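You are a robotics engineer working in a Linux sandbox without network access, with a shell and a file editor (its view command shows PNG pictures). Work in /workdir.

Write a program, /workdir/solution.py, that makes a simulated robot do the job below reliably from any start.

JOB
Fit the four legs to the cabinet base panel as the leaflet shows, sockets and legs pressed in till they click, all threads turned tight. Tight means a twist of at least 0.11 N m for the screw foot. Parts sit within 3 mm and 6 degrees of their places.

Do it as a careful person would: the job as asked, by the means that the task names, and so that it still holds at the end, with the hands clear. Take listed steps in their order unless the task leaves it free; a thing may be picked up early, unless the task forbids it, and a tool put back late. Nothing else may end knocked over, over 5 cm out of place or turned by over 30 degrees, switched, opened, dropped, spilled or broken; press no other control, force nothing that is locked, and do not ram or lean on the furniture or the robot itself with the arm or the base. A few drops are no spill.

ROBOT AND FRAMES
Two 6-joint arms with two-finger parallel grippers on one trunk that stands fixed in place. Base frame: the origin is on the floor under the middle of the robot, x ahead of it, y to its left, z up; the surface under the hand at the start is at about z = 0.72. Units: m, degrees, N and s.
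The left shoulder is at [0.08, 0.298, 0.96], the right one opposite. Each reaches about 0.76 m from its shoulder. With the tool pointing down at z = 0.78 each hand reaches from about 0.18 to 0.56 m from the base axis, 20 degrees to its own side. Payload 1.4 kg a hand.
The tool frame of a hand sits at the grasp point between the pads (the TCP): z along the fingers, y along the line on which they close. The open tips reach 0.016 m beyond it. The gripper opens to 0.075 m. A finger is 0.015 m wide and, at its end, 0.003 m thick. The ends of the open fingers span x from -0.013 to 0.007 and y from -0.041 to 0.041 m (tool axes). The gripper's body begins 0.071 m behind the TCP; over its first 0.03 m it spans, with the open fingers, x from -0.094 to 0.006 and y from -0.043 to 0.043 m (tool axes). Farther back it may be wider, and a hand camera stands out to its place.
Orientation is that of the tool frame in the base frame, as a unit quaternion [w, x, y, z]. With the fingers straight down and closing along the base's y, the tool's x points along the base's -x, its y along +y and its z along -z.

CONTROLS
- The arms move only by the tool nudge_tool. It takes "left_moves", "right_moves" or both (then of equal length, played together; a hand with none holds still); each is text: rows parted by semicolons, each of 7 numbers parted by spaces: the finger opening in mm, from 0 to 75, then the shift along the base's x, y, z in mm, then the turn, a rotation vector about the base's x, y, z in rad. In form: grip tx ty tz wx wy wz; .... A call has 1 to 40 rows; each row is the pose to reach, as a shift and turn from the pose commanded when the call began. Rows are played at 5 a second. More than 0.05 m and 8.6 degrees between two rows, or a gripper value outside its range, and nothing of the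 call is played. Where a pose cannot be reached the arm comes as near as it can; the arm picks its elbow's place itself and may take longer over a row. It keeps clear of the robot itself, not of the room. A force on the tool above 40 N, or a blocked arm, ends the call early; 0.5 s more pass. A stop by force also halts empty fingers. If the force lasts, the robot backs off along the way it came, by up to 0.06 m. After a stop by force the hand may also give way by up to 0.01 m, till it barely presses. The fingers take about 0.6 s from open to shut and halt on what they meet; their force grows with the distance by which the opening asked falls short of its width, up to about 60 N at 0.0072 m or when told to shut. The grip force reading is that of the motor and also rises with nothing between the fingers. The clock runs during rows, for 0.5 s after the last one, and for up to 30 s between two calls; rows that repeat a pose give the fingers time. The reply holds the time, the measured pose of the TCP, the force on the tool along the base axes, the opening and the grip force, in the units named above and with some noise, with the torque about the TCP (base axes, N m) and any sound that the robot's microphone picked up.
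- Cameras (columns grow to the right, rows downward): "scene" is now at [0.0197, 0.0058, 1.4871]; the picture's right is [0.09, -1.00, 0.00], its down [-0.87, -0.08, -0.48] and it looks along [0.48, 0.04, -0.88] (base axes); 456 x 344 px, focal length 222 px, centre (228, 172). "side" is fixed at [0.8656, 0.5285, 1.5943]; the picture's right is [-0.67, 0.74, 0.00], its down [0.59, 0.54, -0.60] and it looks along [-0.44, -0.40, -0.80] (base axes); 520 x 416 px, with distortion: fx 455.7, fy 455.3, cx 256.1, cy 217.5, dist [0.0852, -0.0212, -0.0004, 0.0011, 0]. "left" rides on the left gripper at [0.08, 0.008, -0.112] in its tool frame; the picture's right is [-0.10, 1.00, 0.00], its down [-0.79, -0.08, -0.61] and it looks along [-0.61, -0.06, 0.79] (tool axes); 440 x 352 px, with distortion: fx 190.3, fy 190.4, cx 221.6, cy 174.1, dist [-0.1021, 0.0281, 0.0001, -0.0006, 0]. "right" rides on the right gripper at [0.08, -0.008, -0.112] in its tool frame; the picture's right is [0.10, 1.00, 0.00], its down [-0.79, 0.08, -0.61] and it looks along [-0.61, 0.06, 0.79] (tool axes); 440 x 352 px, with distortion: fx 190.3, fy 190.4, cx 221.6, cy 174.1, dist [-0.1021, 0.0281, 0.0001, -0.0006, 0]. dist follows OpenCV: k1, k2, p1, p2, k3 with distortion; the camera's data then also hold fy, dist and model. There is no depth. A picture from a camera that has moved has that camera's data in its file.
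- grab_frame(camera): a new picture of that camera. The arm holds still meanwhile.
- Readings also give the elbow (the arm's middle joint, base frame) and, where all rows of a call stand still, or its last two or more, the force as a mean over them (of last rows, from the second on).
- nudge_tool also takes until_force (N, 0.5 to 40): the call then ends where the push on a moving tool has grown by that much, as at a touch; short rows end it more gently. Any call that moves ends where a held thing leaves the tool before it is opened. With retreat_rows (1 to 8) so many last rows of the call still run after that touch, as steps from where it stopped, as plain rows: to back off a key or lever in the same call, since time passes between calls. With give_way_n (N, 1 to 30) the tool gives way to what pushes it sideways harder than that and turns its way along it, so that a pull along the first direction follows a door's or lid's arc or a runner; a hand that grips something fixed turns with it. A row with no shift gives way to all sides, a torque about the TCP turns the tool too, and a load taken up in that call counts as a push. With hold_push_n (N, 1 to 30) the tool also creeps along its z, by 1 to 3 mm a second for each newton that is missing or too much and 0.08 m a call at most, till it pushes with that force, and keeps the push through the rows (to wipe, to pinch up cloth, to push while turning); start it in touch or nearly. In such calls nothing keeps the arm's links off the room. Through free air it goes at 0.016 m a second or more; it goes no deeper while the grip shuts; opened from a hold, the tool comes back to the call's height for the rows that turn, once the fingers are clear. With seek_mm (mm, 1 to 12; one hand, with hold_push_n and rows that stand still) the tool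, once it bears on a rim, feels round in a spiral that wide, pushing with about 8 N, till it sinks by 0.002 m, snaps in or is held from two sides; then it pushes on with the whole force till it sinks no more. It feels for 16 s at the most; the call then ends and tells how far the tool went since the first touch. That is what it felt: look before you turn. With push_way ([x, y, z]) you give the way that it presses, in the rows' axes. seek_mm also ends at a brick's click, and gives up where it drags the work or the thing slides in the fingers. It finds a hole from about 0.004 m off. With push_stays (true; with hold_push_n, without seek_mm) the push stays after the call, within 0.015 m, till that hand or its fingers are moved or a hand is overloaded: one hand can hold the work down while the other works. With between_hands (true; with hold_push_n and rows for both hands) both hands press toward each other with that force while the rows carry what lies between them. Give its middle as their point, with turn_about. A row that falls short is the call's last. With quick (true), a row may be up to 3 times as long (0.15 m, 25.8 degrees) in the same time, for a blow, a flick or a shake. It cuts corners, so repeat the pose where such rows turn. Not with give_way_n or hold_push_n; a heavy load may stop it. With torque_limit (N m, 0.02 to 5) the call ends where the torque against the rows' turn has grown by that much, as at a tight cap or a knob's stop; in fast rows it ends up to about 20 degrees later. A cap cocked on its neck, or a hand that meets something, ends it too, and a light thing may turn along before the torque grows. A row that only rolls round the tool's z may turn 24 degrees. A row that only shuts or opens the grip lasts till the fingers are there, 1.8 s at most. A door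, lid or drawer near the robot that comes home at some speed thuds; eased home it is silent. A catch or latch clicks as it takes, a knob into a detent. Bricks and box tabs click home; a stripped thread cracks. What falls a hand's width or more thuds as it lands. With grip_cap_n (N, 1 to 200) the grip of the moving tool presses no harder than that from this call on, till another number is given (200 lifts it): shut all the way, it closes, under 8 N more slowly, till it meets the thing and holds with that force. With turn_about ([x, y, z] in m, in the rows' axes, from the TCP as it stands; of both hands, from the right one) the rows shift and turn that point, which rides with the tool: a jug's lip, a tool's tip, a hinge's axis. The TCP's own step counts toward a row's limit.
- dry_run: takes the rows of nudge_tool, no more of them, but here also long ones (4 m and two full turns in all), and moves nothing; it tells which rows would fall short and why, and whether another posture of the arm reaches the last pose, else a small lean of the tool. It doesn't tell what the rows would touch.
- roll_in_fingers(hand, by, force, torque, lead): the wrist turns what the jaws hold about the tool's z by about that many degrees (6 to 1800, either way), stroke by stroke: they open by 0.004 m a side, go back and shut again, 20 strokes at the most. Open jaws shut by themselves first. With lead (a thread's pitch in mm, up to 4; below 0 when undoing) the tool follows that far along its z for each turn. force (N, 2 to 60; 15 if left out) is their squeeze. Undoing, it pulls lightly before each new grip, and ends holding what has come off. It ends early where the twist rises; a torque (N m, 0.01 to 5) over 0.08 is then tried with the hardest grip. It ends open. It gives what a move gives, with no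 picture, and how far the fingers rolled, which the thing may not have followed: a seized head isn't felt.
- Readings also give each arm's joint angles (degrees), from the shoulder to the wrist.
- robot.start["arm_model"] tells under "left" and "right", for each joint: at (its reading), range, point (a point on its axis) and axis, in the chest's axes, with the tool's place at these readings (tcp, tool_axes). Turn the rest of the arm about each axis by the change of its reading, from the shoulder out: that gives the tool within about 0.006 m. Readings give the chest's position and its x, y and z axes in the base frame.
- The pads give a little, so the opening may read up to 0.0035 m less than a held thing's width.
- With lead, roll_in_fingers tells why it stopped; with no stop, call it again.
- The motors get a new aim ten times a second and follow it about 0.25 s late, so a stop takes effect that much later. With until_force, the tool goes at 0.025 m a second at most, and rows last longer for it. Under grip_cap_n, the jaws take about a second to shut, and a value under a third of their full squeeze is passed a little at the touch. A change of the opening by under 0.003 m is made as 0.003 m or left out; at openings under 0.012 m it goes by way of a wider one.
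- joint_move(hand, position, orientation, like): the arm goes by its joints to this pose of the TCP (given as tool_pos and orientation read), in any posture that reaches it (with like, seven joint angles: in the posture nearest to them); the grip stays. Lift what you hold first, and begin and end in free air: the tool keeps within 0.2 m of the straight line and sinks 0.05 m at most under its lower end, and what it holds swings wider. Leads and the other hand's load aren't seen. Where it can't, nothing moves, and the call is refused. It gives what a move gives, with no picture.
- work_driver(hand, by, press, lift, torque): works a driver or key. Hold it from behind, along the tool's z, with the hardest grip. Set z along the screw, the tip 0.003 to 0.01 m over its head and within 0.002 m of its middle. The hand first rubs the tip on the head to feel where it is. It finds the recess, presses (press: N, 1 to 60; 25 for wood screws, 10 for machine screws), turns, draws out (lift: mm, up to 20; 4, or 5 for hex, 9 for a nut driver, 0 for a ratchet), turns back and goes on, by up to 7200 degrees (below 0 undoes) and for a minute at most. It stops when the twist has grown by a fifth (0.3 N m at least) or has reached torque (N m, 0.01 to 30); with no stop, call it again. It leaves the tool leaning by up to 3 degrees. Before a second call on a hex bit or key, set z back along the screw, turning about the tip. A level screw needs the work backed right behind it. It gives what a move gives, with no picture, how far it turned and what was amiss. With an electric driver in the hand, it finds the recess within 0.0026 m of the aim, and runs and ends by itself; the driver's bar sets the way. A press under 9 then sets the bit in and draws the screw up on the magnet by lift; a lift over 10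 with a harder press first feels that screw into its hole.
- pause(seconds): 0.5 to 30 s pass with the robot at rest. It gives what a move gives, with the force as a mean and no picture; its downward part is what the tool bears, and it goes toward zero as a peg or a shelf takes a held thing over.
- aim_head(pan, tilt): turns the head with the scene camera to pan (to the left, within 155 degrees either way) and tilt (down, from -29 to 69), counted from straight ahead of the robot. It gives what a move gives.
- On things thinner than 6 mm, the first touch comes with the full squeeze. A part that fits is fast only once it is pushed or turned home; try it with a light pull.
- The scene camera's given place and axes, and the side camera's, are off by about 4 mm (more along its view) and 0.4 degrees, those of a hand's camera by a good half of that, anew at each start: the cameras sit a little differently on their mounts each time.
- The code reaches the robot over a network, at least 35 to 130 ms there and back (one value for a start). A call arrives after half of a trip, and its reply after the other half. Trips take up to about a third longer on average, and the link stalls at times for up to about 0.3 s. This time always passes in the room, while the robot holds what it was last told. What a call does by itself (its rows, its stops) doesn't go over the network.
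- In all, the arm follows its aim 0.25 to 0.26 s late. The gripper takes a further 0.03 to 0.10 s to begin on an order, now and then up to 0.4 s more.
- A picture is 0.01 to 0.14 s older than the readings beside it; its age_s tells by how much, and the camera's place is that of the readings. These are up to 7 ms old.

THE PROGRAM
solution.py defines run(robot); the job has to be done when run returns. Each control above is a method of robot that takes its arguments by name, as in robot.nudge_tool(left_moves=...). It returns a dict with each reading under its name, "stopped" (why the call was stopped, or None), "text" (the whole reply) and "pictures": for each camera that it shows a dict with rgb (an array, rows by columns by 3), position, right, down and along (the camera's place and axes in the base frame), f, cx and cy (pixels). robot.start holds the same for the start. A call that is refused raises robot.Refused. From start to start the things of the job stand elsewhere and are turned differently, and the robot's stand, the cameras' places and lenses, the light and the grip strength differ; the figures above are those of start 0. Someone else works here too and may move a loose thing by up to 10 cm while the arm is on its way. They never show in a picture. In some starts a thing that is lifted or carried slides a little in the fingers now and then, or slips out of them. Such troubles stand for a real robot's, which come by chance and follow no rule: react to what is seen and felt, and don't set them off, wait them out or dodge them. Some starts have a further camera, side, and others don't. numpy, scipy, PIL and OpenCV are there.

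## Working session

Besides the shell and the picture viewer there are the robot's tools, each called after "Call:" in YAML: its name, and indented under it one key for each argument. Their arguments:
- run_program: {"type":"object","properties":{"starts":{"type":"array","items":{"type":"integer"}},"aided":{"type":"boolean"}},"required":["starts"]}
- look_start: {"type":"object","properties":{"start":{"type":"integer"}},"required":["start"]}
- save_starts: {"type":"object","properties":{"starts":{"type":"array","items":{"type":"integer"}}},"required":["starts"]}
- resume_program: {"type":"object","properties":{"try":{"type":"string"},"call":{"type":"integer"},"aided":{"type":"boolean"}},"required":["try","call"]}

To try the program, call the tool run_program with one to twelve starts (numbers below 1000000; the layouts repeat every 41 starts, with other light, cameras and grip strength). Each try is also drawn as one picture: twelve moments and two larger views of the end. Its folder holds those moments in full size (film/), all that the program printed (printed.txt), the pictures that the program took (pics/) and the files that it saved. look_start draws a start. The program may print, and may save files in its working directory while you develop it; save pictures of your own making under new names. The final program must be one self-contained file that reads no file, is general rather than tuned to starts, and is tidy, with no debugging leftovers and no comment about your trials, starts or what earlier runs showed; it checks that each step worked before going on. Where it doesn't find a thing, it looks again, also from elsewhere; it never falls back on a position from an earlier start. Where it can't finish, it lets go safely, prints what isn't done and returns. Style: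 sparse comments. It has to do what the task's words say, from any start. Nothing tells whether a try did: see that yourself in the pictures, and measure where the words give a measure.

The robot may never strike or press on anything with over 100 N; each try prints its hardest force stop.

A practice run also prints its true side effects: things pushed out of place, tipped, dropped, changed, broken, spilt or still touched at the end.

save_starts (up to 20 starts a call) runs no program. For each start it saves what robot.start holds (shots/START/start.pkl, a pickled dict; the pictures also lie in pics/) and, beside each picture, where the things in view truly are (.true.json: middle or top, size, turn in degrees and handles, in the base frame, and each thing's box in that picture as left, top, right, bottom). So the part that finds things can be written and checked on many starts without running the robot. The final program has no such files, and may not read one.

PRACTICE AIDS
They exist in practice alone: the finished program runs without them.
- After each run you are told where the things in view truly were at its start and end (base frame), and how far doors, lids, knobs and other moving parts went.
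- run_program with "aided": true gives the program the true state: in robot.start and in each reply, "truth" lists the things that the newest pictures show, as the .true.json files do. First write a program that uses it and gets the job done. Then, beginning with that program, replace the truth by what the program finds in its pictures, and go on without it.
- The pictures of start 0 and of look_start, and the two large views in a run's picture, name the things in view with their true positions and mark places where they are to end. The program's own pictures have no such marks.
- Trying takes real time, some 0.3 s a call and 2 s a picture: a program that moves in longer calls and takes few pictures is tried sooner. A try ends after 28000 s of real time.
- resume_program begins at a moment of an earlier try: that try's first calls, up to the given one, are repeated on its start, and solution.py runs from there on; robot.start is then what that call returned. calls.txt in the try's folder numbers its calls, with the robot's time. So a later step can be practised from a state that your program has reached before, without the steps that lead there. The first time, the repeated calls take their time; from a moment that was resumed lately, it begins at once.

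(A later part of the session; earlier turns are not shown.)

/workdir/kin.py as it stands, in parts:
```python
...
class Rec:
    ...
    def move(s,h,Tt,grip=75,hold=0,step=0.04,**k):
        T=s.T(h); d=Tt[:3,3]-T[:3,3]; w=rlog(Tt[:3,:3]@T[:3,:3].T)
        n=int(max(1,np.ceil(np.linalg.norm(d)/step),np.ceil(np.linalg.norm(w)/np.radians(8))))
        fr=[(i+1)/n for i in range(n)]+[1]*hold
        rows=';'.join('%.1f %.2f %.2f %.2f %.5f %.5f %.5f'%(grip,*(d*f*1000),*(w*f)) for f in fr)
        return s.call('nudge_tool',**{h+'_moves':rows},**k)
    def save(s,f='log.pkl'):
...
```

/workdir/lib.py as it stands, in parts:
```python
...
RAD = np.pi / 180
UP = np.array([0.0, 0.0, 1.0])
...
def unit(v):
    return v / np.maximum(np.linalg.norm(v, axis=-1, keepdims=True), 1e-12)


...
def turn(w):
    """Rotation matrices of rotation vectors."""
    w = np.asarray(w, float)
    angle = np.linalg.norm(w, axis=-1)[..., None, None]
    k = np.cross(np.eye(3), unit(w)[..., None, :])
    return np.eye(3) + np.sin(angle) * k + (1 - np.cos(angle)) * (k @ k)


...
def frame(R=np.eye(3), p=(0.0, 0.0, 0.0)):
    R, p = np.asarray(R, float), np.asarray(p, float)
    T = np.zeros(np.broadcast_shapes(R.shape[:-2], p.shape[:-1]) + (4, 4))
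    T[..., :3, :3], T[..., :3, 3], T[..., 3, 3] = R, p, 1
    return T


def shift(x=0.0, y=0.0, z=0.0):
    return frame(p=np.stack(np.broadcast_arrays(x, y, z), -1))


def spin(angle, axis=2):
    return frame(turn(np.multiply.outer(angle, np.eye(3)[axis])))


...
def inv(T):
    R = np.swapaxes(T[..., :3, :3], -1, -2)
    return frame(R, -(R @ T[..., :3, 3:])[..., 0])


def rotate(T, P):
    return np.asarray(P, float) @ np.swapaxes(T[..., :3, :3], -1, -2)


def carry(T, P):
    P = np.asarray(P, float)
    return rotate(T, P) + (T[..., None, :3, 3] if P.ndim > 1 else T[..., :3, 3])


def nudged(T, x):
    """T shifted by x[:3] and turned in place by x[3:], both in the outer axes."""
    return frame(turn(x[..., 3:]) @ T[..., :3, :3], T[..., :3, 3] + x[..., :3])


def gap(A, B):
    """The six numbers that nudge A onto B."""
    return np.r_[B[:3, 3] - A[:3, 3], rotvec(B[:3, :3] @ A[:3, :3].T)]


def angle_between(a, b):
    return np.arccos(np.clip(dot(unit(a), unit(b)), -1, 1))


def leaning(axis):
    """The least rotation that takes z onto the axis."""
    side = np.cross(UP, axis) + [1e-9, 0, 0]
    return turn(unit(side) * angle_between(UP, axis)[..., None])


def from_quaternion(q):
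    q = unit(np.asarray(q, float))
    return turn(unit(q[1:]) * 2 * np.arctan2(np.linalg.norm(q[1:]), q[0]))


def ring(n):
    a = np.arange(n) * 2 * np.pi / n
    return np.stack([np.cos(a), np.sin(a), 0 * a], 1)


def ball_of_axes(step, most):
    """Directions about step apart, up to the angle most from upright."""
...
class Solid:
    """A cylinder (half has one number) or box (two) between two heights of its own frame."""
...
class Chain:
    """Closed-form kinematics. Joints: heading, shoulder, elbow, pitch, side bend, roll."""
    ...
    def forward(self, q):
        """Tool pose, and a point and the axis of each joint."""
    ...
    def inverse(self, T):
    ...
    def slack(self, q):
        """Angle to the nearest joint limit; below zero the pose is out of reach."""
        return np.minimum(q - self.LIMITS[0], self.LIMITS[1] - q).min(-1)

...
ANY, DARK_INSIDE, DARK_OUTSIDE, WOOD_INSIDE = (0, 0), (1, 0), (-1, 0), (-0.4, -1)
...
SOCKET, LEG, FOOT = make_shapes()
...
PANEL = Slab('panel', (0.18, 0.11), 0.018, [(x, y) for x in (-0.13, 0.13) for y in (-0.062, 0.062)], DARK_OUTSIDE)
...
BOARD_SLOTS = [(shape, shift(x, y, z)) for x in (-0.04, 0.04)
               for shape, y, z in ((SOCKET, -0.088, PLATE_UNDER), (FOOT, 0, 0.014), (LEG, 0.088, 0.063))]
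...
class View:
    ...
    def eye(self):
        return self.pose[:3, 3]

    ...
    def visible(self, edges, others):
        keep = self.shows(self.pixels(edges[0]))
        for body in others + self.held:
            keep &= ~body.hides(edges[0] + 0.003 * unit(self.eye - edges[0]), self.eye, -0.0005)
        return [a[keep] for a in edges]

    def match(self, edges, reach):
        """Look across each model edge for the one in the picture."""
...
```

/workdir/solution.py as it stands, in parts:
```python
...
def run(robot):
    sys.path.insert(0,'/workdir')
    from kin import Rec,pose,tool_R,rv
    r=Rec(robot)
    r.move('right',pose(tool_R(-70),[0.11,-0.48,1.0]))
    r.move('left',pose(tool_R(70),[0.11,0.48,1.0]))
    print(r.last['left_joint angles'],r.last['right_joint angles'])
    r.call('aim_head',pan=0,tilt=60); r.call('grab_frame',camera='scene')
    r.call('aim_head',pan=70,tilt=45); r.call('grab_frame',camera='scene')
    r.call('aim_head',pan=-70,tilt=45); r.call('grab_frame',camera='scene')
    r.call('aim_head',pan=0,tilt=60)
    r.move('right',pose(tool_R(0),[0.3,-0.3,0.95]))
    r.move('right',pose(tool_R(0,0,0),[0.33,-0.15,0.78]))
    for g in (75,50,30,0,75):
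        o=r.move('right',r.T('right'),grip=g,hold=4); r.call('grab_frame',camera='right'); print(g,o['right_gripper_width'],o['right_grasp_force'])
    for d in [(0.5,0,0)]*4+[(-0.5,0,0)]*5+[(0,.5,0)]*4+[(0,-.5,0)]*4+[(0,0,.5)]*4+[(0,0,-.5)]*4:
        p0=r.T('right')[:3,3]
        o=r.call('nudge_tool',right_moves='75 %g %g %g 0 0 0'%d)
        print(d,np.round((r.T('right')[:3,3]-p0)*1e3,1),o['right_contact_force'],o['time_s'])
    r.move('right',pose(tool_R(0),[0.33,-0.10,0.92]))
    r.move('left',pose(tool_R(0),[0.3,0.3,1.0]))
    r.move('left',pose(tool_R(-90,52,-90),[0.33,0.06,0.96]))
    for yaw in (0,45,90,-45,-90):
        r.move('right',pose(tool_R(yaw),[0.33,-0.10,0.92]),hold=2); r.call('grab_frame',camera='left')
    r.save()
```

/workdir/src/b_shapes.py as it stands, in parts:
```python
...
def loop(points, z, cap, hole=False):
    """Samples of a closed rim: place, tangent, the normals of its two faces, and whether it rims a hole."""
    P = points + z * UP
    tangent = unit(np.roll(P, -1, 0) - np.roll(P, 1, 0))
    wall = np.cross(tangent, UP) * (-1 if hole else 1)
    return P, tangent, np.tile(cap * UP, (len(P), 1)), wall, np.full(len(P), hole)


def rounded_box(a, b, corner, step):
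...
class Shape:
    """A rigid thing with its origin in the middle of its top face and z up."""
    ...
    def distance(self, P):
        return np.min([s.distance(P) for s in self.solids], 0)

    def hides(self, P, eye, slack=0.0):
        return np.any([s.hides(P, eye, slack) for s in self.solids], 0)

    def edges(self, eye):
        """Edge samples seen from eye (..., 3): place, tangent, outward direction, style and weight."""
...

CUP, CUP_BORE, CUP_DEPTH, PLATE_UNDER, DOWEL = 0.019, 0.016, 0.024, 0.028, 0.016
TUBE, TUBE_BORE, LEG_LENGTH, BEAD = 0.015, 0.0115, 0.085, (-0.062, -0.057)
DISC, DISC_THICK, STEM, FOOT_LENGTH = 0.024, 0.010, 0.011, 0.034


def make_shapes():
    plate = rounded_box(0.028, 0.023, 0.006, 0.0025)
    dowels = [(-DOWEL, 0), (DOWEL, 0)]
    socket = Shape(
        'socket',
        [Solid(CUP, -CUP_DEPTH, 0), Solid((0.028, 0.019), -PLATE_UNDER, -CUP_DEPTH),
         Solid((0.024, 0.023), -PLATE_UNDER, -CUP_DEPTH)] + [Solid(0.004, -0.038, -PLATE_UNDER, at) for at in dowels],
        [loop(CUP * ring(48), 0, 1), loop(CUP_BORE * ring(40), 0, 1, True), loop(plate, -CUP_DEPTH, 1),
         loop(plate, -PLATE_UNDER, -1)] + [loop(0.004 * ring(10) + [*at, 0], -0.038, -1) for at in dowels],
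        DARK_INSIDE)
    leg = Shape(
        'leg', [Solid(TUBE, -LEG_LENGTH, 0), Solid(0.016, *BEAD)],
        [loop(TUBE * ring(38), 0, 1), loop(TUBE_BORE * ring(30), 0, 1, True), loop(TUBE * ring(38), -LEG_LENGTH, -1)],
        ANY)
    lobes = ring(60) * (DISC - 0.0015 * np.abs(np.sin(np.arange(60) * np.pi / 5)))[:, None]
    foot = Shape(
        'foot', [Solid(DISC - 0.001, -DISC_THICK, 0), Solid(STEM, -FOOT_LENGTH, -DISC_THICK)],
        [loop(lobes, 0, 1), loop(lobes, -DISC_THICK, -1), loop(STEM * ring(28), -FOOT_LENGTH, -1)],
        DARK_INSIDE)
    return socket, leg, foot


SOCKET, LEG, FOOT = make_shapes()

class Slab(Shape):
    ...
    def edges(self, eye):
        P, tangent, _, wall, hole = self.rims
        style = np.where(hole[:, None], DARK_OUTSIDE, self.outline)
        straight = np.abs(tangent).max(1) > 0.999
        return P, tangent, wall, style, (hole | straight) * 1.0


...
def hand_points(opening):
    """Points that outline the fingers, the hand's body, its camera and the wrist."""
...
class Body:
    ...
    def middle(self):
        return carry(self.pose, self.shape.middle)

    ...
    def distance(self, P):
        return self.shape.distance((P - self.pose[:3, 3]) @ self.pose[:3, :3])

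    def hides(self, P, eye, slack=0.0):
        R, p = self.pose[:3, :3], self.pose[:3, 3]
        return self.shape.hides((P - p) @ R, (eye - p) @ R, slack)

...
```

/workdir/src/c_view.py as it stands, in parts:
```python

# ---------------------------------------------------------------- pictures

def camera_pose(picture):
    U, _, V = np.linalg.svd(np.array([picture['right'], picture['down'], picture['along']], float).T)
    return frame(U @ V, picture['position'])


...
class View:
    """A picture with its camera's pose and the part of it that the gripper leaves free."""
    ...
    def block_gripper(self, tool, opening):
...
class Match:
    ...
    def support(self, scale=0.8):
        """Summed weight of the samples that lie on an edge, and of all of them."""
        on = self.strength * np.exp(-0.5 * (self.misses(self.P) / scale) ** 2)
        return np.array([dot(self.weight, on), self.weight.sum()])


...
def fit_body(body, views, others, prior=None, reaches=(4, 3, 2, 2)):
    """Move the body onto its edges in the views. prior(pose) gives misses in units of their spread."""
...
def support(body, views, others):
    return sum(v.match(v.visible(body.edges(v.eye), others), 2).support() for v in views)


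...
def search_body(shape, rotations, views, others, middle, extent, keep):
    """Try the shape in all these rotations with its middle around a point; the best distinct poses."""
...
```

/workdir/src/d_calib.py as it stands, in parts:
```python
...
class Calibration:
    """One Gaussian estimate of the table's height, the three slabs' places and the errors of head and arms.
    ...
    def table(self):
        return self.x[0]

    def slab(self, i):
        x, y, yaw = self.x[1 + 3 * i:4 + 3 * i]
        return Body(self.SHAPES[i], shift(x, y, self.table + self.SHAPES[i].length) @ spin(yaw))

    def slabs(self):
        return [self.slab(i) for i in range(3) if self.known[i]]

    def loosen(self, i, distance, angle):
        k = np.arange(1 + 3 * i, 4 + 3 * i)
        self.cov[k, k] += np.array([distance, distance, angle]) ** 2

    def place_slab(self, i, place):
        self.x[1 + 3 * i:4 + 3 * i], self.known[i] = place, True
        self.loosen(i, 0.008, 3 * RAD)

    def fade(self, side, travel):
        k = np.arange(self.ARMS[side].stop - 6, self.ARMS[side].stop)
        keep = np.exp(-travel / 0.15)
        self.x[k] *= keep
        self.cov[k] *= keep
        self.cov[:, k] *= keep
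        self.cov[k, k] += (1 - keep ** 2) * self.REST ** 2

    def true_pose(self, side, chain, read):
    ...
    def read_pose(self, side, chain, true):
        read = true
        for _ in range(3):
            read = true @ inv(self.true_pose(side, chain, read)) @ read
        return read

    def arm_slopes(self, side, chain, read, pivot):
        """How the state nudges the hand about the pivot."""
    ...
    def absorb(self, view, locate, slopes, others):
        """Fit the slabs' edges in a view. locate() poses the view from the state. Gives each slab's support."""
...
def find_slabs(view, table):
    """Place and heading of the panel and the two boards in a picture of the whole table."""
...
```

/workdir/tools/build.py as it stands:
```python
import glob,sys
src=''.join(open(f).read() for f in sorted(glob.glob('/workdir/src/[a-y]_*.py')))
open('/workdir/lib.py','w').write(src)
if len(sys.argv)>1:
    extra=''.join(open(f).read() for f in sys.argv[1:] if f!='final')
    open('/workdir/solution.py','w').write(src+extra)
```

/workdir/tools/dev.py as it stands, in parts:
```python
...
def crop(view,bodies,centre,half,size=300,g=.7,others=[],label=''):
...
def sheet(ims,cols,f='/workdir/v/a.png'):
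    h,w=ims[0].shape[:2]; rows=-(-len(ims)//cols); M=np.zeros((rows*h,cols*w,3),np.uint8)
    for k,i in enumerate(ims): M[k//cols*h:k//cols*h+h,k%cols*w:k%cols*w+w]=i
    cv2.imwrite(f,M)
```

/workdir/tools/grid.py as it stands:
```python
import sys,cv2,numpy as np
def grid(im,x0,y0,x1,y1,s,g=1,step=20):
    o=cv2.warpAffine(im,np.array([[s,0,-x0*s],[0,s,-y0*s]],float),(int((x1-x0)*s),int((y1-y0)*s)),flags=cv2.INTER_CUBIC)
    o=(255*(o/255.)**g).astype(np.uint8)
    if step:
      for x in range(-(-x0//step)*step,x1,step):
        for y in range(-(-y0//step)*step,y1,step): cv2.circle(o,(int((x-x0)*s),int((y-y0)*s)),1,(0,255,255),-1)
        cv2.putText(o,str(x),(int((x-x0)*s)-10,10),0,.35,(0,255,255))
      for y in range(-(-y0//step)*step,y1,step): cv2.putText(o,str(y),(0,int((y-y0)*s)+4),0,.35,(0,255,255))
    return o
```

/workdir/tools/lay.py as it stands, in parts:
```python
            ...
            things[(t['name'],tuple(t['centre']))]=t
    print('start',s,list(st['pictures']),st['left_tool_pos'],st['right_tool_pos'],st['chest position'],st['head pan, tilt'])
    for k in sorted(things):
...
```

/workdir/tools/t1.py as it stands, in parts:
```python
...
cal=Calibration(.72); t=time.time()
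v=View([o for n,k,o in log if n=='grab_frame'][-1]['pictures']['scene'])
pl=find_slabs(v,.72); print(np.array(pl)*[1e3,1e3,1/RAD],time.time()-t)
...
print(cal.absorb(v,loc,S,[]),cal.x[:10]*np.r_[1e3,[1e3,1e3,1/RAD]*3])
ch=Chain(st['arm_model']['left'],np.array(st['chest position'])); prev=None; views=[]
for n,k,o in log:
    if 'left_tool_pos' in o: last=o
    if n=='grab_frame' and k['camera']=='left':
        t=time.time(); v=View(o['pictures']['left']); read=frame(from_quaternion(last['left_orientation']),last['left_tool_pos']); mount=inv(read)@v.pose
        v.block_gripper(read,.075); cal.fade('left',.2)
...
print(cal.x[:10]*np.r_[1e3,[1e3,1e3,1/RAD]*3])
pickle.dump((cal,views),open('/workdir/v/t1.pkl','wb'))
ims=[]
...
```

View /workdir/v/a.png

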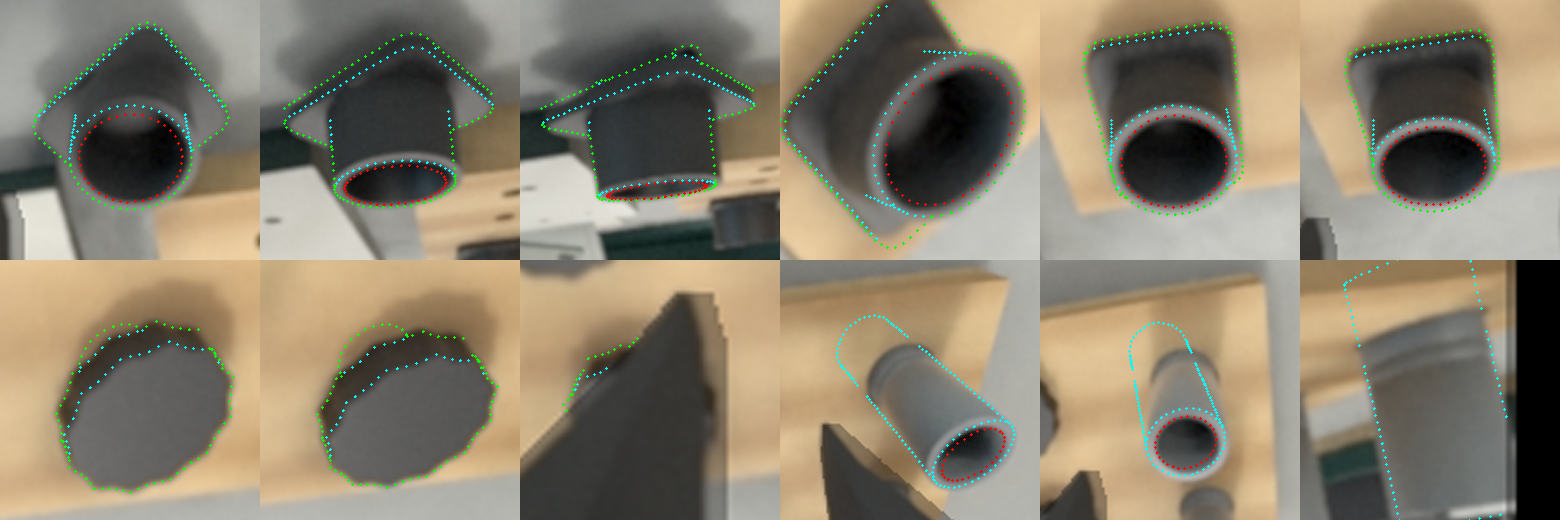

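```bash
cd /workdir; cat > src/e_arm.py <<'E'


# ---------------------------------------------------------------- arms

class Setback(Exception):
    """A step did not work; the job goes on after a new look."""


OPEN = 0.075
FLIPPED = spin(np.pi, 1)
ROBOT_BED = Body(Shape('bed', [Solid((0.3, 0.46), -0.3, 0)], [loop(ring(4), 0, 1)], ANY), shift(-0.135, 0, 0.875))


def blend(A, B, f):
    return nudged(A, np.multiply.outer(f, gap(A, B)))


def finer(poses, length, angle):
    """The poses after the first, with enough between them to keep to these steps."""
    out = []
    for A, B in zip(poses, poses[1:]):
        d = gap(A, B)
        n = int(max(np.linalg.norm(d[:3]) / length, np.linalg.norm(d[3:]) / angle)) + 1
        out += list(blend(A, B, np.arange(1, n + 1) / n))
    return out


class Arm:
    def __init__(self, rig, side):
        self.rig, self.side, start = rig, side, rig.robot.start
        self.chain = Chain(start['arm_model'][side], np.array(start['chest position']))
        self.outward = 1 if side == 'left' else -1
        self.mount = inv(self.read) @ camera_pose(start['pictures'][side])
        self.grip, self.held, self.parked = OPEN, None, False

    @property
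    def read(self):
        return frame(from_quaternion(self.reading('orientation')), self.reading('tool_pos'))

    @property
    def pose(self):
        return self.rig.calibration.true_pose(self.side, self.chain, self.read)

    @property
    def opening(self):
        return self.reading('gripper_width')

    def reading(self, name):
        return np.array(self.rig.last[f'{self.side}_{name}'], float)

    def to_read(self, pose):
        return self.rig.calibration.read_pose(self.side, self.chain, pose)

    def joints(self, pose):
        return self.chain.inverse(self.to_read(pose))

    def strain(self, pose):
        """Cost of a posture, high near the joints' limits and infinite beyond them."""
        q = self.joints(pose)
        cost = np.maximum(1 - self.chain.slack(q) / (25 * RAD), 0) ** 2
        return np.where(self.chain.slack(q) > 0, cost, np.inf)

    def outline(self, opening=None, held=None):
        held = held or self.held
        points = hand_points(self.grip if opening is None else opening)
        return points if held is None else np.vstack([points, carry(held.pose, held.shape.corners)])

    def play(self, reads, grips=None, **options):
        """Run poses (as the arm reads them) as the rows of one call."""
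        start = self.read
        grips = np.broadcast_to(self.grip if grips is None else grips, len(reads))
        rows = '; '.join(' '.join(f'{v:.5f}' for v in (1000 * g, *gap(start, T) * np.repeat([1000, 1], 3)))
                         for T, g in zip(reads, grips))
        reply = self.rig.call('nudge_tool', **{f'{self.side}_moves': rows}, **options)
        self.grip, self.parked = float(grips[-1]), False
        moved = gap(start, self.read)
        self.rig.calibration.fade(self.side, np.linalg.norm(moved[:3]) + 0.15 * np.linalg.norm(moved[3:]))
        return reply

    def follow(self, reads, step=0.045, grip=None, **options):
        rows = finer([self.read] + list(reads), step, 8 * RAD)
        while rows:
            reply = self.play(rows[:20], grip, **options)
            if reply['stopped'] or len(rows) <= 20:
                return reply
            rows = finer([self.read] + rows[20:], step + 0.003, 8.4 * RAD)

    def line(self, *poses, **options):
        return self.follow([self.to_read(T) for T in poses], **options)

    def settle(self, pose, within=0.0006):
        for _ in range(4):
            miss = gap(self.pose, pose)
            if np.linalg.norm(miss[:3]) < within and np.linalg.norm(miss[3:]) < 0.5 * RAD:
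                break
            self.line(pose, step=0.01)

    def set_grip(self, opening, **options):
        return self.play([self.read], opening, **options)

    def route(self, goal):
        """Joint-space path to the goal that keeps clear of everything, by way of raised postures if need be."""
        def raised(q, k):
            return np.clip(q + np.array([0, -9, 0, 9, 0, 0]) * k * RAD, *self.chain.LIMITS)

        def clearance(q):
            tools = self.rig.calibration.true_pose(self.side, self.chain, self.chain.forward(q)[0])
            return self.rig.clearance(carry(tools, outline)).min(-1)

        outline = self.outline(max(self.grip, self.opening))
        first, last = self.chain.inverse(self.read), self.joints(goal)
        ends = clearance(np.array([first, last])) - 0.003
        best = (-np.inf, None)
        for a, b in ((0, 0), (1, 0), (0, 1), (1, 1), (2, 1), (1, 2), (2, 2), (3, 3), (4, 4)):
            stops = [first] + [raised(q, k) for q, k in ((first, a), (last, b)) if k] + [last]
            path = np.vstack([np.linspace(p, q, int(np.abs(q - p).max() / (2 * RAD)) + 2)[1:] for p, q in zip(stops, stops[1:])])
            away = np.abs(path[:, None] - [first, last]).max(-1)
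            spare = (clearance(path) - np.minimum((ends + 0.04 * away).min(1), 0.025)).min()
            best = max(best, (spare, path), key=lambda option: option[0])
            if spare > 0:
                break
        if best[0] < -0.015:
            raise Setback('no clear way for the hand')
        return self.chain.forward(best[1])[0]

    def travel(self, goal, grip=None):
        for other in self.rig.arms:
            if other is not self:
                other.park()
        path, rows = self.route(goal), [self.read]
        for T, ahead in zip(path, path[1:]):
            d = gap(rows[-1], ahead)
            if np.linalg.norm(d[:3]) > 0.04 or np.linalg.norm(d[3:]) > 7.9 * RAD:
                rows.append(T)
        reply = self.follow(rows[1:] + [path[-1]], grip=grip)
        if np.linalg.norm(self.pose[:3, 3] - goal[:3, 3]) > 0.02:
            raise Setback(f"the {self.side} hand stopped on its way ({reply['stopped']})")

    def park(self):
        if not self.parked:
            self.parked = True
            try:
                self.travel(shift(*self.chain.base + [0.05, 0.19 * self.outward, 0.04]) @ spin(self.outward * 70 * RAD) @ FLIPPED)
            finally:
                self.parked = True

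    def look(self):
        """Take a picture and refine the calibration with the slabs in it."""
        calibration, read = self.rig.calibration, self.read
        view = View(self.rig.call('grab_frame', camera=self.side)['pictures'][self.side])
        given = inv(self.mount) @ inv(read) @ view.pose
        read = read @ self.mount @ given @ inv(self.mount)

        def locate():
            view.tool = calibration.true_pose(self.side, self.chain, read)
            view.pose = view.tool @ self.mount
            view.held = [Body(self.held.shape, view.tool @ self.held.pose)] if self.held else []

        locate()
        view.block_gripper(view.tool, self.opening)
        slopes = calibration.arm_slopes(self.side, self.chain, read, view.eye)
        view.support = calibration.absorb(view, locate, slopes, self.rig.parts)
        return view

    def viewpoint(self, target, distance, earlier=(), lean=25 * RAD):
        """Cost and tool pose for seeing a point ahead of the fingertips, from another side than the earlier views."""
        axes = leaning(ball_of_axes(12 * RAD, 48 * RAD))[:, None]
        tools = (frame(axes) @ spin(np.arange(0, 360, 15) * RAD) @ FLIPPED).reshape(-1, 4, 4)
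        sight = rotate(tools @ self.mount, unit(np.array([0, -0.42, 1])))
        tools[:, :3, 3] = target - distance * sight - rotate(tools, self.mount[:3, 3])
        cost = self.strain(tools) + ((angle_between(sight, -UP) - lean) / (20 * RAD)) ** 2
        cost += 0.3 * np.abs(self.joints(tools) - self.chain.inverse(self.read))[:, 3:].max(1)
        for view in earlier:
            cost += 4 * np.maximum(1 - angle_between(sight, target - view.eye) / (40 * RAD), 0)
        best = np.argsort(cost)[:250]
        room = self.rig.clearance(carry(tools[best], self.outline())).min(1)
        cost = np.where(room > 0.02, cost[best], np.inf)
        for body in self.rig.calibration.slabs() + self.rig.parts:
            if body.distance(target) > 0.012:
                cost += 3 * body.hides(target + 0 * sight[best], target - distance * sight[best])
        return cost.min(), tools[best[cost.argmin()]]

    def look_at(self, target, distance, earlier=(), lean=25 * RAD):
        for farther in (1, 1.25, 1.6):
            cost, tool = self.viewpoint(target, distance * farther, earlier, lean)
            if np.isfinite(cost):
                self.travel(tool)
                return self.look()
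        raise Setback('no place to look from')


class Rig:
    """The robot with what it knows of the table."""

    def __init__(self, robot):
        self.robot, self.last = robot, robot.start
        self.calibration = Calibration(0.72)
        self.parts, self.clutter = [], None
        self.arms = [Arm(self, 'left'), Arm(self, 'right')]

    def call(self, name, **arguments):
        reply = getattr(self.robot, name)(**arguments)
        if 'left_tool_pos' in reply:
            self.last = reply
        return reply

    def clearance(self, P, skip=()):
        """Distance of points from the table and all that stands on it."""
        height = P[..., 2] - self.calibration.table
        room = np.minimum(height, ROBOT_BED.distance(P))
        low, high = P.reshape(-1, 3).min(0), P.reshape(-1, 3).max(0)
        for body in self.calibration.slabs() + self.parts:
            apart = np.linalg.norm(body.middle - np.clip(body.middle, low, high))
            if body not in skip and apart < body.shape.radius + 0.04:
                near = np.abs(P - body.middle).max(-1) < body.shape.radius + 0.04
                room[near] = np.minimum(room[near], body.distance(P[near]))
        if not self.calibration.known[0]:
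            return np.minimum(room, height - 0.12)
        panel = self.calibration.slab(0)
        foot = carry(panel.pose, PANEL.corners)[:, 0].max() + 0.015
        leaflet = np.maximum.reduce([0.92 * (foot - P[..., 0]) + 0.39 * height, height - 0.28,
                                     np.abs(P[..., 1] - panel.middle[1]) - 0.31])
        room = np.minimum(room, leaflet)
        if self.clutter is not None:
            room = np.minimum(room, self.clutter(P, height))
        return room

    def overview(self):
        """A picture of the whole table with the arms out of the way, and the slabs found in it."""
        for arm in self.arms:
            arm.park()
        if np.abs(np.array(self.last['head pan, tilt']) - [0, 60]).max() > 1:
            self.call('aim_head', pan=0, tilt=60)
        calibration = self.calibration
        view = View(self.call('grab_frame', camera='scene')['pictures']['scene'])
        given, slopes = view.pose, np.eye(76)[calibration.HEAD]

        def locate():
            view.pose = nudged(given, calibration.x[calibration.HEAD])

        locate()
        for i in range(3):
            calibration.loosen(i, 0.002, 1 * RAD)
        shares = calibration.absorb(view, locate, slopes, self.parts)
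        lost = [i for i in range(3) if i not in shares or shares[i][0] < 0.55 * shares[i][1]]
        if lost:
            places = find_slabs(view, calibration.table)
            for i in lost:
                calibration.place_slab(i, places[i])
            shares = calibration.absorb(view, locate, slopes, [])
        view.support = shares
        return view
E
cat > tools/x_log.py <<'E'


class Logged:
    def __init__(self, robot):
        self.robot, self.start, self.Refused, self.log = robot, robot.start, robot.Refused, [('start', {}, robot.start)]

    def __getattr__(self, name):
        def call(**k):
            try:
                o = getattr(self.robot, name)(**k)
            except self.Refused as e:
                self.log.append((name, k, str(e)))
                raise
            self.log.append((name, k, o))
            return o
        return call


def logged(job):
    def run(robot):
        import pickle
        np.set_printoptions(suppress=True, precision=2, linewidth=200)
        r = Logged(robot)
        try:
            job(r)
        finally:
            pickle.dump(r.log, open('log.pkl', 'wb'))
    return run
E
cat > tools/x_data.py <<'E'


def job(robot):
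    import pickle
    rig = Rig(robot)
    v = rig.overview()
    print(v.support)
    things = robot.log[-1][2]['truth']
    things = things['things'] if isinstance(things, dict) else things
    out = dict(scene=v, looks=[], boards=[], things=things)
    kinds = {'leg socket': SOCKET, 'cabinet leg': LEG, 'screw foot': FOOT}
    for arm, i in zip(rig.arms, (1, 2)):
        cal = rig.calibration
        t = carry(cal.slab(i).pose, [0, -0.08, 0])
        a = arm.look_at(t, 0.3); print(arm.side, {k: np.round(s) for k, s in a.support.items()})
        b = arm.look_at(cal.slab(i).pose[:3, 3], 0.25, [a]); print(arm.side, {k: np.round(s) for k, s in b.support.items()})
        out['boards'] += [a, b]
        for t in things:
            c = np.array(t['centre'])
            if t['name'] in kinds and (c[1] > cal.slab(0).middle[1]) == (i == 1):
                if min(np.linalg.norm(carry(cal.slab(i).pose @ T, s.middle) - c) for s, T in BOARD_SLOTS) > 0.018:
                    a = arm.look_at(c, 0.2)
                    b = arm.look_at(c, 0.2, [a])
                    out['looks'].append((t, a, b))
    out['cal'] = rig.calibration
    for v in [out['scene']] + out['boards'] + [v for l in out['looks'] for v in l[1:]]:
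        v.rgb = v.rgb.astype(np.uint8); v.grey = v.tones = None
    pack = lambda v: vars(v)
    pickle.dump(dict(scene=pack(out['scene']), boards=[pack(v) for v in out['boards']], looks=[(t, pack(a), pack(b)) for t, a, b in out['looks']],
                     things=things, cal=vars(rig.calibration)), open('data.pkl', 'wb'))


run = logged(job)
E
python3 tools/build.py tools/x_log.py tools/x_data.py
```

```text
(no output)
```

Call:
run_program:
  starts: [2,16]
  aided: true

```text
start 2: the program ran to its end; ended at 55 s after 33 calls; force stops 0; side effects: none; picture: runs/006_start2/film.png
truly, at the start (base frame, m): cabinet base panel middle [0.423, -0.08, 0.729], turned 180.0 degrees; leg socket middle [0.347, 0.266, 0.739], turned -43.0 degrees; leg socket middle [0.539, 0.15, 0.743], turned -172.0 degrees; leg socket middle [0.493, -0.282, 0.756], turned -171.0 degrees; leg socket middle [0.356, -0.236, 0.738], turned 25.0 degrees; cabinet leg middle [0.456, 0.498, 0.736], turned -154.0 degrees; cabinet leg middle [0.507, 0.387, 0.767], turned -2.0 degrees; cabinet leg middle [0.52, -0.456, 0.767], turned -171.0 degrees; cabinet leg middle [0.441, -0.468, 0.767], turned -171.0 degrees; screw foot middle [0.425, 0.301, 0.744], turned -2.0 degrees; screw foot middle [0.505, 0.299, 0.744], turned -2.0 degrees; screw foot middle [0.572, -0.358, 0.737], turned -118.0 degrees; screw foot middle [0.428, -0.381, 0.744], turned -171.0 degrees; brown parts board middle [0.467, -0.375, 0.733], turned -171.0 degrees; pine parts board middle [0.465, 0.3, 0.733], turned -2.0 degrees
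truly, at the end (base frame, m): cabinet base panel middle [0.423, -0.08, 0.729], turned 180.0 degrees; leg socket middle [0.33, 0.333, 0.738], turned -43.0 degrees; leg socket middle [0.539, 0.15, 0.743], turned -172.0 degrees; leg socket middle [0.493, -0.282, 0.756], turned -171.0 degrees; leg socket middle [0.356, -0.236, 0.738], turned 25.0 degrees; cabinet leg middle [0.456, 0.498, 0.736], turned -154.0 degrees; cabinet leg middle [0.508, 0.387, 0.767], turned -1.0 degrees; cabinet leg middle [0.52, -0.456, 0.767], turned -171.0 degrees; cabinet leg middle [0.441, -0.468, 0.767], turned -171.0 degrees; screw foot middle [0.425, 0.301, 0.744], turned -2.0 degrees; screw foot middle [0.505, 0.299, 0.744], turned -2.0 degrees; screw foot middle [0.572, -0.358, 0.737], turned -118.0 degrees; screw foot middle [0.428, -0.381, 0.744], turned -171.0 degrees; brown parts board middle [0.467, -0.375, 0.733], turned -171.0 degrees; cabinet leaflet middle [0.759, -0.048, 0.853], turned -89.0 degrees; blue plug middle [0.18, 0.738, 0.738], turned -180.0 degrees
{0: array([247.67, 251.  ]), 1: array([157.1, 166. ]), 2: array([127.07, 166.  ])}
left {0: array([164., 167.]), 1: array([130., 144.]), 2: array([ 91., 112.])}
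left {0: array([42., 43.]), 1: array([117., 122.])}
right {0: array([140., 145.]), 1: array([37., 40.]), 2: array([ 90., 118.])}
right {0: array([173., 177.]), 1: array([84., 90.]), 2: array([109., 140.])}

start 16: the program ran to its end; ended at 66 s after 40 calls; force stops 0; side effects: none; picture: runs/006_start16/film.png
truly, at the start (base frame, m): cabinet base panel middle [0.54, 0.05, 0.729], turned -90.0 degrees; leg socket middle [0.4, 0.364, 0.739], turned 167.0 degrees; leg socket middle [0.559, 0.249, 0.753], turned 146.0 degrees; leg socket middle [0.621, -0.172, 0.743], turned 59.0 degrees; leg socket middle [0.44, -0.141, 0.743], turned -177.0 degrees; cabinet leg middle [0.475, 0.483, 0.767], turned 0.0 degrees; cabinet leg middle [0.555, 0.483, 0.767], turned 0.0 degrees; cabinet leg middle [0.538, -0.446, 0.763], turned -165.0 degrees; cabinet leg middle [0.475, -0.383, 0.767], turned -180.0 degrees; screw foot middle [0.475, 0.395, 0.744], turned 0.0 degrees; screw foot middle [0.555, 0.395, 0.744], turned 0.0 degrees; screw foot middle [0.623, -0.257, 0.737], turned -80.0 degrees; screw foot middle [0.475, -0.295, 0.744], turned -180.0 degrees; brown parts board middle [0.515, -0.295, 0.733], turned -180.0 degrees; pine parts board middle [0.515, 0.395, 0.733], turned 0.0 degrees
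truly, at the end (base frame, m): cabinet base panel middle [0.54, 0.05, 0.729], turned -90.0 degrees; leg socket middle [0.4, 0.364, 0.739], turned 167.0 degrees; leg socket middle [0.559, 0.249, 0.753], turned 146.0 degrees; leg socket middle [0.621, -0.172, 0.743], turned 59.0 degrees; leg socket middle [0.44, -0.141, 0.743], turned -177.0 degrees; cabinet leg middle [0.475, 0.483, 0.767], turned 0.0 degrees; cabinet leg middle [0.555, 0.483, 0.767], turned 0.0 degrees; cabinet leg middle [0.538, -0.446, 0.763], turned -165.0 degrees; cabinet leg middle [0.475, -0.382, 0.767], turned -177.0 degrees; screw foot middle [0.475, 0.395, 0.744], turned 0.0 degrees; screw foot middle [0.555, 0.395, 0.744], turned 0.0 degrees; screw foot middle [0.623, -0.257, 0.737], turned -80.0 degrees; screw foot middle [0.475, -0.295, 0.744], turned -180.0 degrees; brown parts board middle [0.515, -0.295, 0.733], turned -180.0 degrees; cabinet leaflet middle [0.796, 0.011, 0.853], turned -92.0 degrees
{0: array([236.31, 251.  ]), 1: array([147.33, 166.  ]), 2: array([153.05, 166.  ])}
left {0: array([183., 194.]), 1: array([140., 161.]), 2: array([36., 38.])}
left {0: array([81., 89.]), 1: array([112., 125.])}
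right {0: array([186., 198.]), 1: array([134., 166.]), 2: array([116., 124.])}
right {0: array([62., 72.]), 2: array([119., 123.])}
```

```bash
cd /workdir; cat >> tools/dev.py <<'E'
def unpack(d):
    v=View.__new__(View); v.__dict__.update(d); v.rgb=v.rgb.astype(np.float32); v.grey=v.rgb.mean(2); v.tones=np.dstack([v.grey,v.rgb[...,0]-v.rgb[...,2]]); return v
def load(f):
    D=pickle.load(open(f,'rb')); cal=Calibration(.72); cal.__dict__.update(D['cal']); D['cal']=cal
    D['scene']=unpack(D['scene']); D['boards']=[unpack(v) for v in D['boards']]; D['looks']=[(t,unpack(a),unpack(b)) for t,a,b in D['looks']]; return D
KIND={'leg socket':SOCKET,'cabinet leg':LEG,'screw foot':FOOT}
def rots(shape):
    R=leaning(ball_of_axes(12*RAD,(60 if shape is SOCKET else 180)*RAD))
    return (R[:,None]@turn(np.outer(np.arange(0,180,15)*RAD,UP))).reshape(-1,3,3) if shape is SOCKET else R
E
cat > tools/t2.py <<'E'
from dev import *
ims=[]; keep=[]
for f in sys.argv[1:]:
    D=load(f); S=D['cal'].slabs()
    for t,a,b in D['looks']:
        shape=KIND[t['name']]; t0=time.time()
        fo=search_body(shape,rots(shape),[a,b],S,np.array(t['centre']),(.016,.016,.012),6)
        sc=[fit_body(x,[a,b],S) for x in fo]; k=int(np.argmax([s[0]-.4*s[1] for s in sc])); x=fo[k]
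        print(shape.name,t['centre'],t['yaw'],t['tilt'],'|',k,(x.middle-t['centre'])*1e3,round(np.arctan2(x.pose[1,0],x.pose[0,0])/RAD),round(angle_between(x.axis,UP)/RAD),np.round(sc[k]),round(time.time()-t0,1))
        ims+=[crop(v,[x],x.middle,.045 if shape is not LEG else .06,195,others=S) for v in (a,b)]; keep.append((shape.name,x.pose,[a,b],S,sc[k]))
sheet(ims,8); pickle.dump(keep,open('/workdir/v/t2.pkl','wb'))
E
cd tools; python3 t2.py ../runs/006_start*/data.pkl
```

```text
socket [0.4, 0.364, 0.739] 167.0 0 | 0 [-6.44  1.63 -1.93] 166 2 [149. 292.] 2.1
socket [0.559, 0.249, 0.753] 146.0 11 | 0 [-8.35  3.78  0.06] 146 15 [190. 305.] 1.9
socket [0.621, -0.172, 0.743] 59.0 29 | 0 [-1.    7.66  0.2 ] 60 27 [165. 262.] 1.9
socket [0.44, -0.141, 0.743] -177.0 24 | 0 [-2.74  5.68  0.17] 3 23 [187. 274.] 2.0
leg [0.538, -0.446, 0.763] -165.0 0 | 0 [1.71 7.64 0.69] 8 1 [120. 183.] 0.5
foot [0.623, -0.257, 0.737] -80.0 56 | 0 [-2.04  9.69 -0.55] 3 51 [ 97. 157.] 0.5
socket [0.347, 0.266, 0.739] -43.0 0 | 0 [ 5.74 -0.78 10.67] 138 5 [115. 292.] 1.9
socket [0.539, 0.15, 0.743] -172.0 46 | 0 [ 3.55 -2.34 -0.05] 7 45 [178. 267.] 2.3
leg [0.456, 0.498, 0.736] -154.0 90 | 0 [ 2.7  -0.45  3.88] -57 83 [102. 197.] 0.4
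socket [0.356, -0.236, 0.738] 25.0 26 | 0 [12.62  0.07  1.03] 25 23 [182. 304.] 1.7
foot [0.572, -0.358, 0.737] -118.0 56 | 0 [13.44  2.91 -3.54] 2 50 [ 70. 150.] 0.5
```

View /workdir/v/a.png

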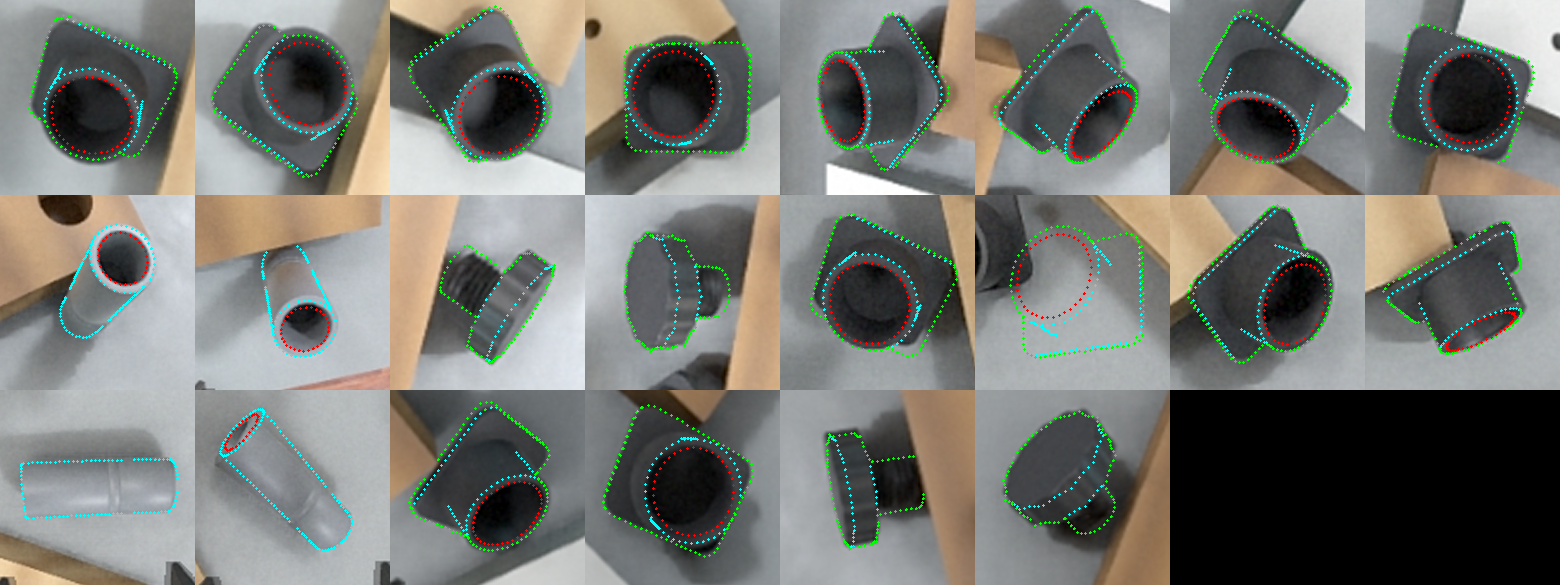

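```bash
cd /workdir; cat > tools/t3.py <<'E'
from dev import *
import lib,re
K=pickle.load(open('/workdir/v/t2.pkl','rb'))
cal,views=pickle.load(open('/workdir/v/t1.pkl','rb')); S=cal.slabs()[:2]
K=[k for k in K if k[4][0]>.45*k[4][1]]
K+=[('socket',shift(.41516,.26508,.7585)@spin(123*RAD),[views[i] for i in(17,18,19)],S,0),('socket',shift(.560,.310,.775),[views[i] for i in(5,13,14)],S,0)]
src=open('/workdir/src/b_shapes.py').read(); fn=src[src.index('def make_shapes'):src.index('SOCKET, LEG, FOOT =')]
fn=fn.replace('rounded_box(0.028, 0.023, 0.006','rounded_box(PA, PB, PC').replace('DISC - 0.0015','DISC - LOBE').replace('-CUP_DEPTH, 1)','-CUP_DEPTH, 1)')
G=dict(vars(lib)); G.update(PA=.028,PB=.023,PC=.006,LOBE=.0015); exec(fn,G)
def score(name):
    sh={s.name:s for s in G['make_shapes']()}[name]; tot=0; o=[]
    for k,(n,T,V,S,_) in enumerate(K):
        if n==name:
            b=Body(sh,T); fit_body(b,V,S,reaches=(3,2,2)); tot=tot+sum(v.match(v.visible(b.edges(v.eye),S),2).support(.5) for v in V); o.append(round(angle_between(b.axis,UP)/RAD)); K[k]=(n,b.pose,V,S,_)
    return tot[0]/tot[1],o
for name,keys in(('socket',['CUP','CUP_BORE','CUP_DEPTH','PLATE_UNDER','PA','PB','PC']),('foot',['DISC','LOBE','DISC_THICK','STEM','FOOT_LENGTH']),('leg',['TUBE','TUBE_BORE','LEG_LENGTH'])):
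    best=score(name)[0]
    for step in(.001,.0005,.00025):
        for k in keys:
            for s in(step,-step):
                while True:
                    G[k]+=s; v=score(name)[0]
                    if v>best+1e-3: best=v
                    else: G[k]-=s; break
    print(name,score(name),{k:round(G[k]*1e3,2) for k in keys})
ims=[crop(v,[],carry(T,[0,0,-.04 if n=='leg' else -.017]),.05 if n=='leg' else .035,390) for n,T,V,S,_ in K if n!='socket' for v in V]
sheet(ims,4)
E
cd tools; python3 t3.py
```

```text
socket (np.float64(0.6620343116175621), [0, 11, 29, 23, 45, 26, 1, 1]) {'CUP': 20.5, 'CUP_BORE': 17.5, 'CUP_DEPTH': 23.5, 'PLATE_UNDER': 27.25, 'PA': 28.0, 'PB': 23.0, 'PC': 8.5}
foot (np.float64(0.5949648353679166), [55, 56]) {'DISC': 24.5, 'LOBE': 1.5, 'DISC_THICK': 12.25, 'STEM': 10.0, 'FOOT_LENGTH': 36.0}
leg (np.float64(0.7130356457689692), [1, 89]) {'TUBE': 15.75, 'TUBE_BORE': 12.5, 'LEG_LENGTH': 84.0}
```

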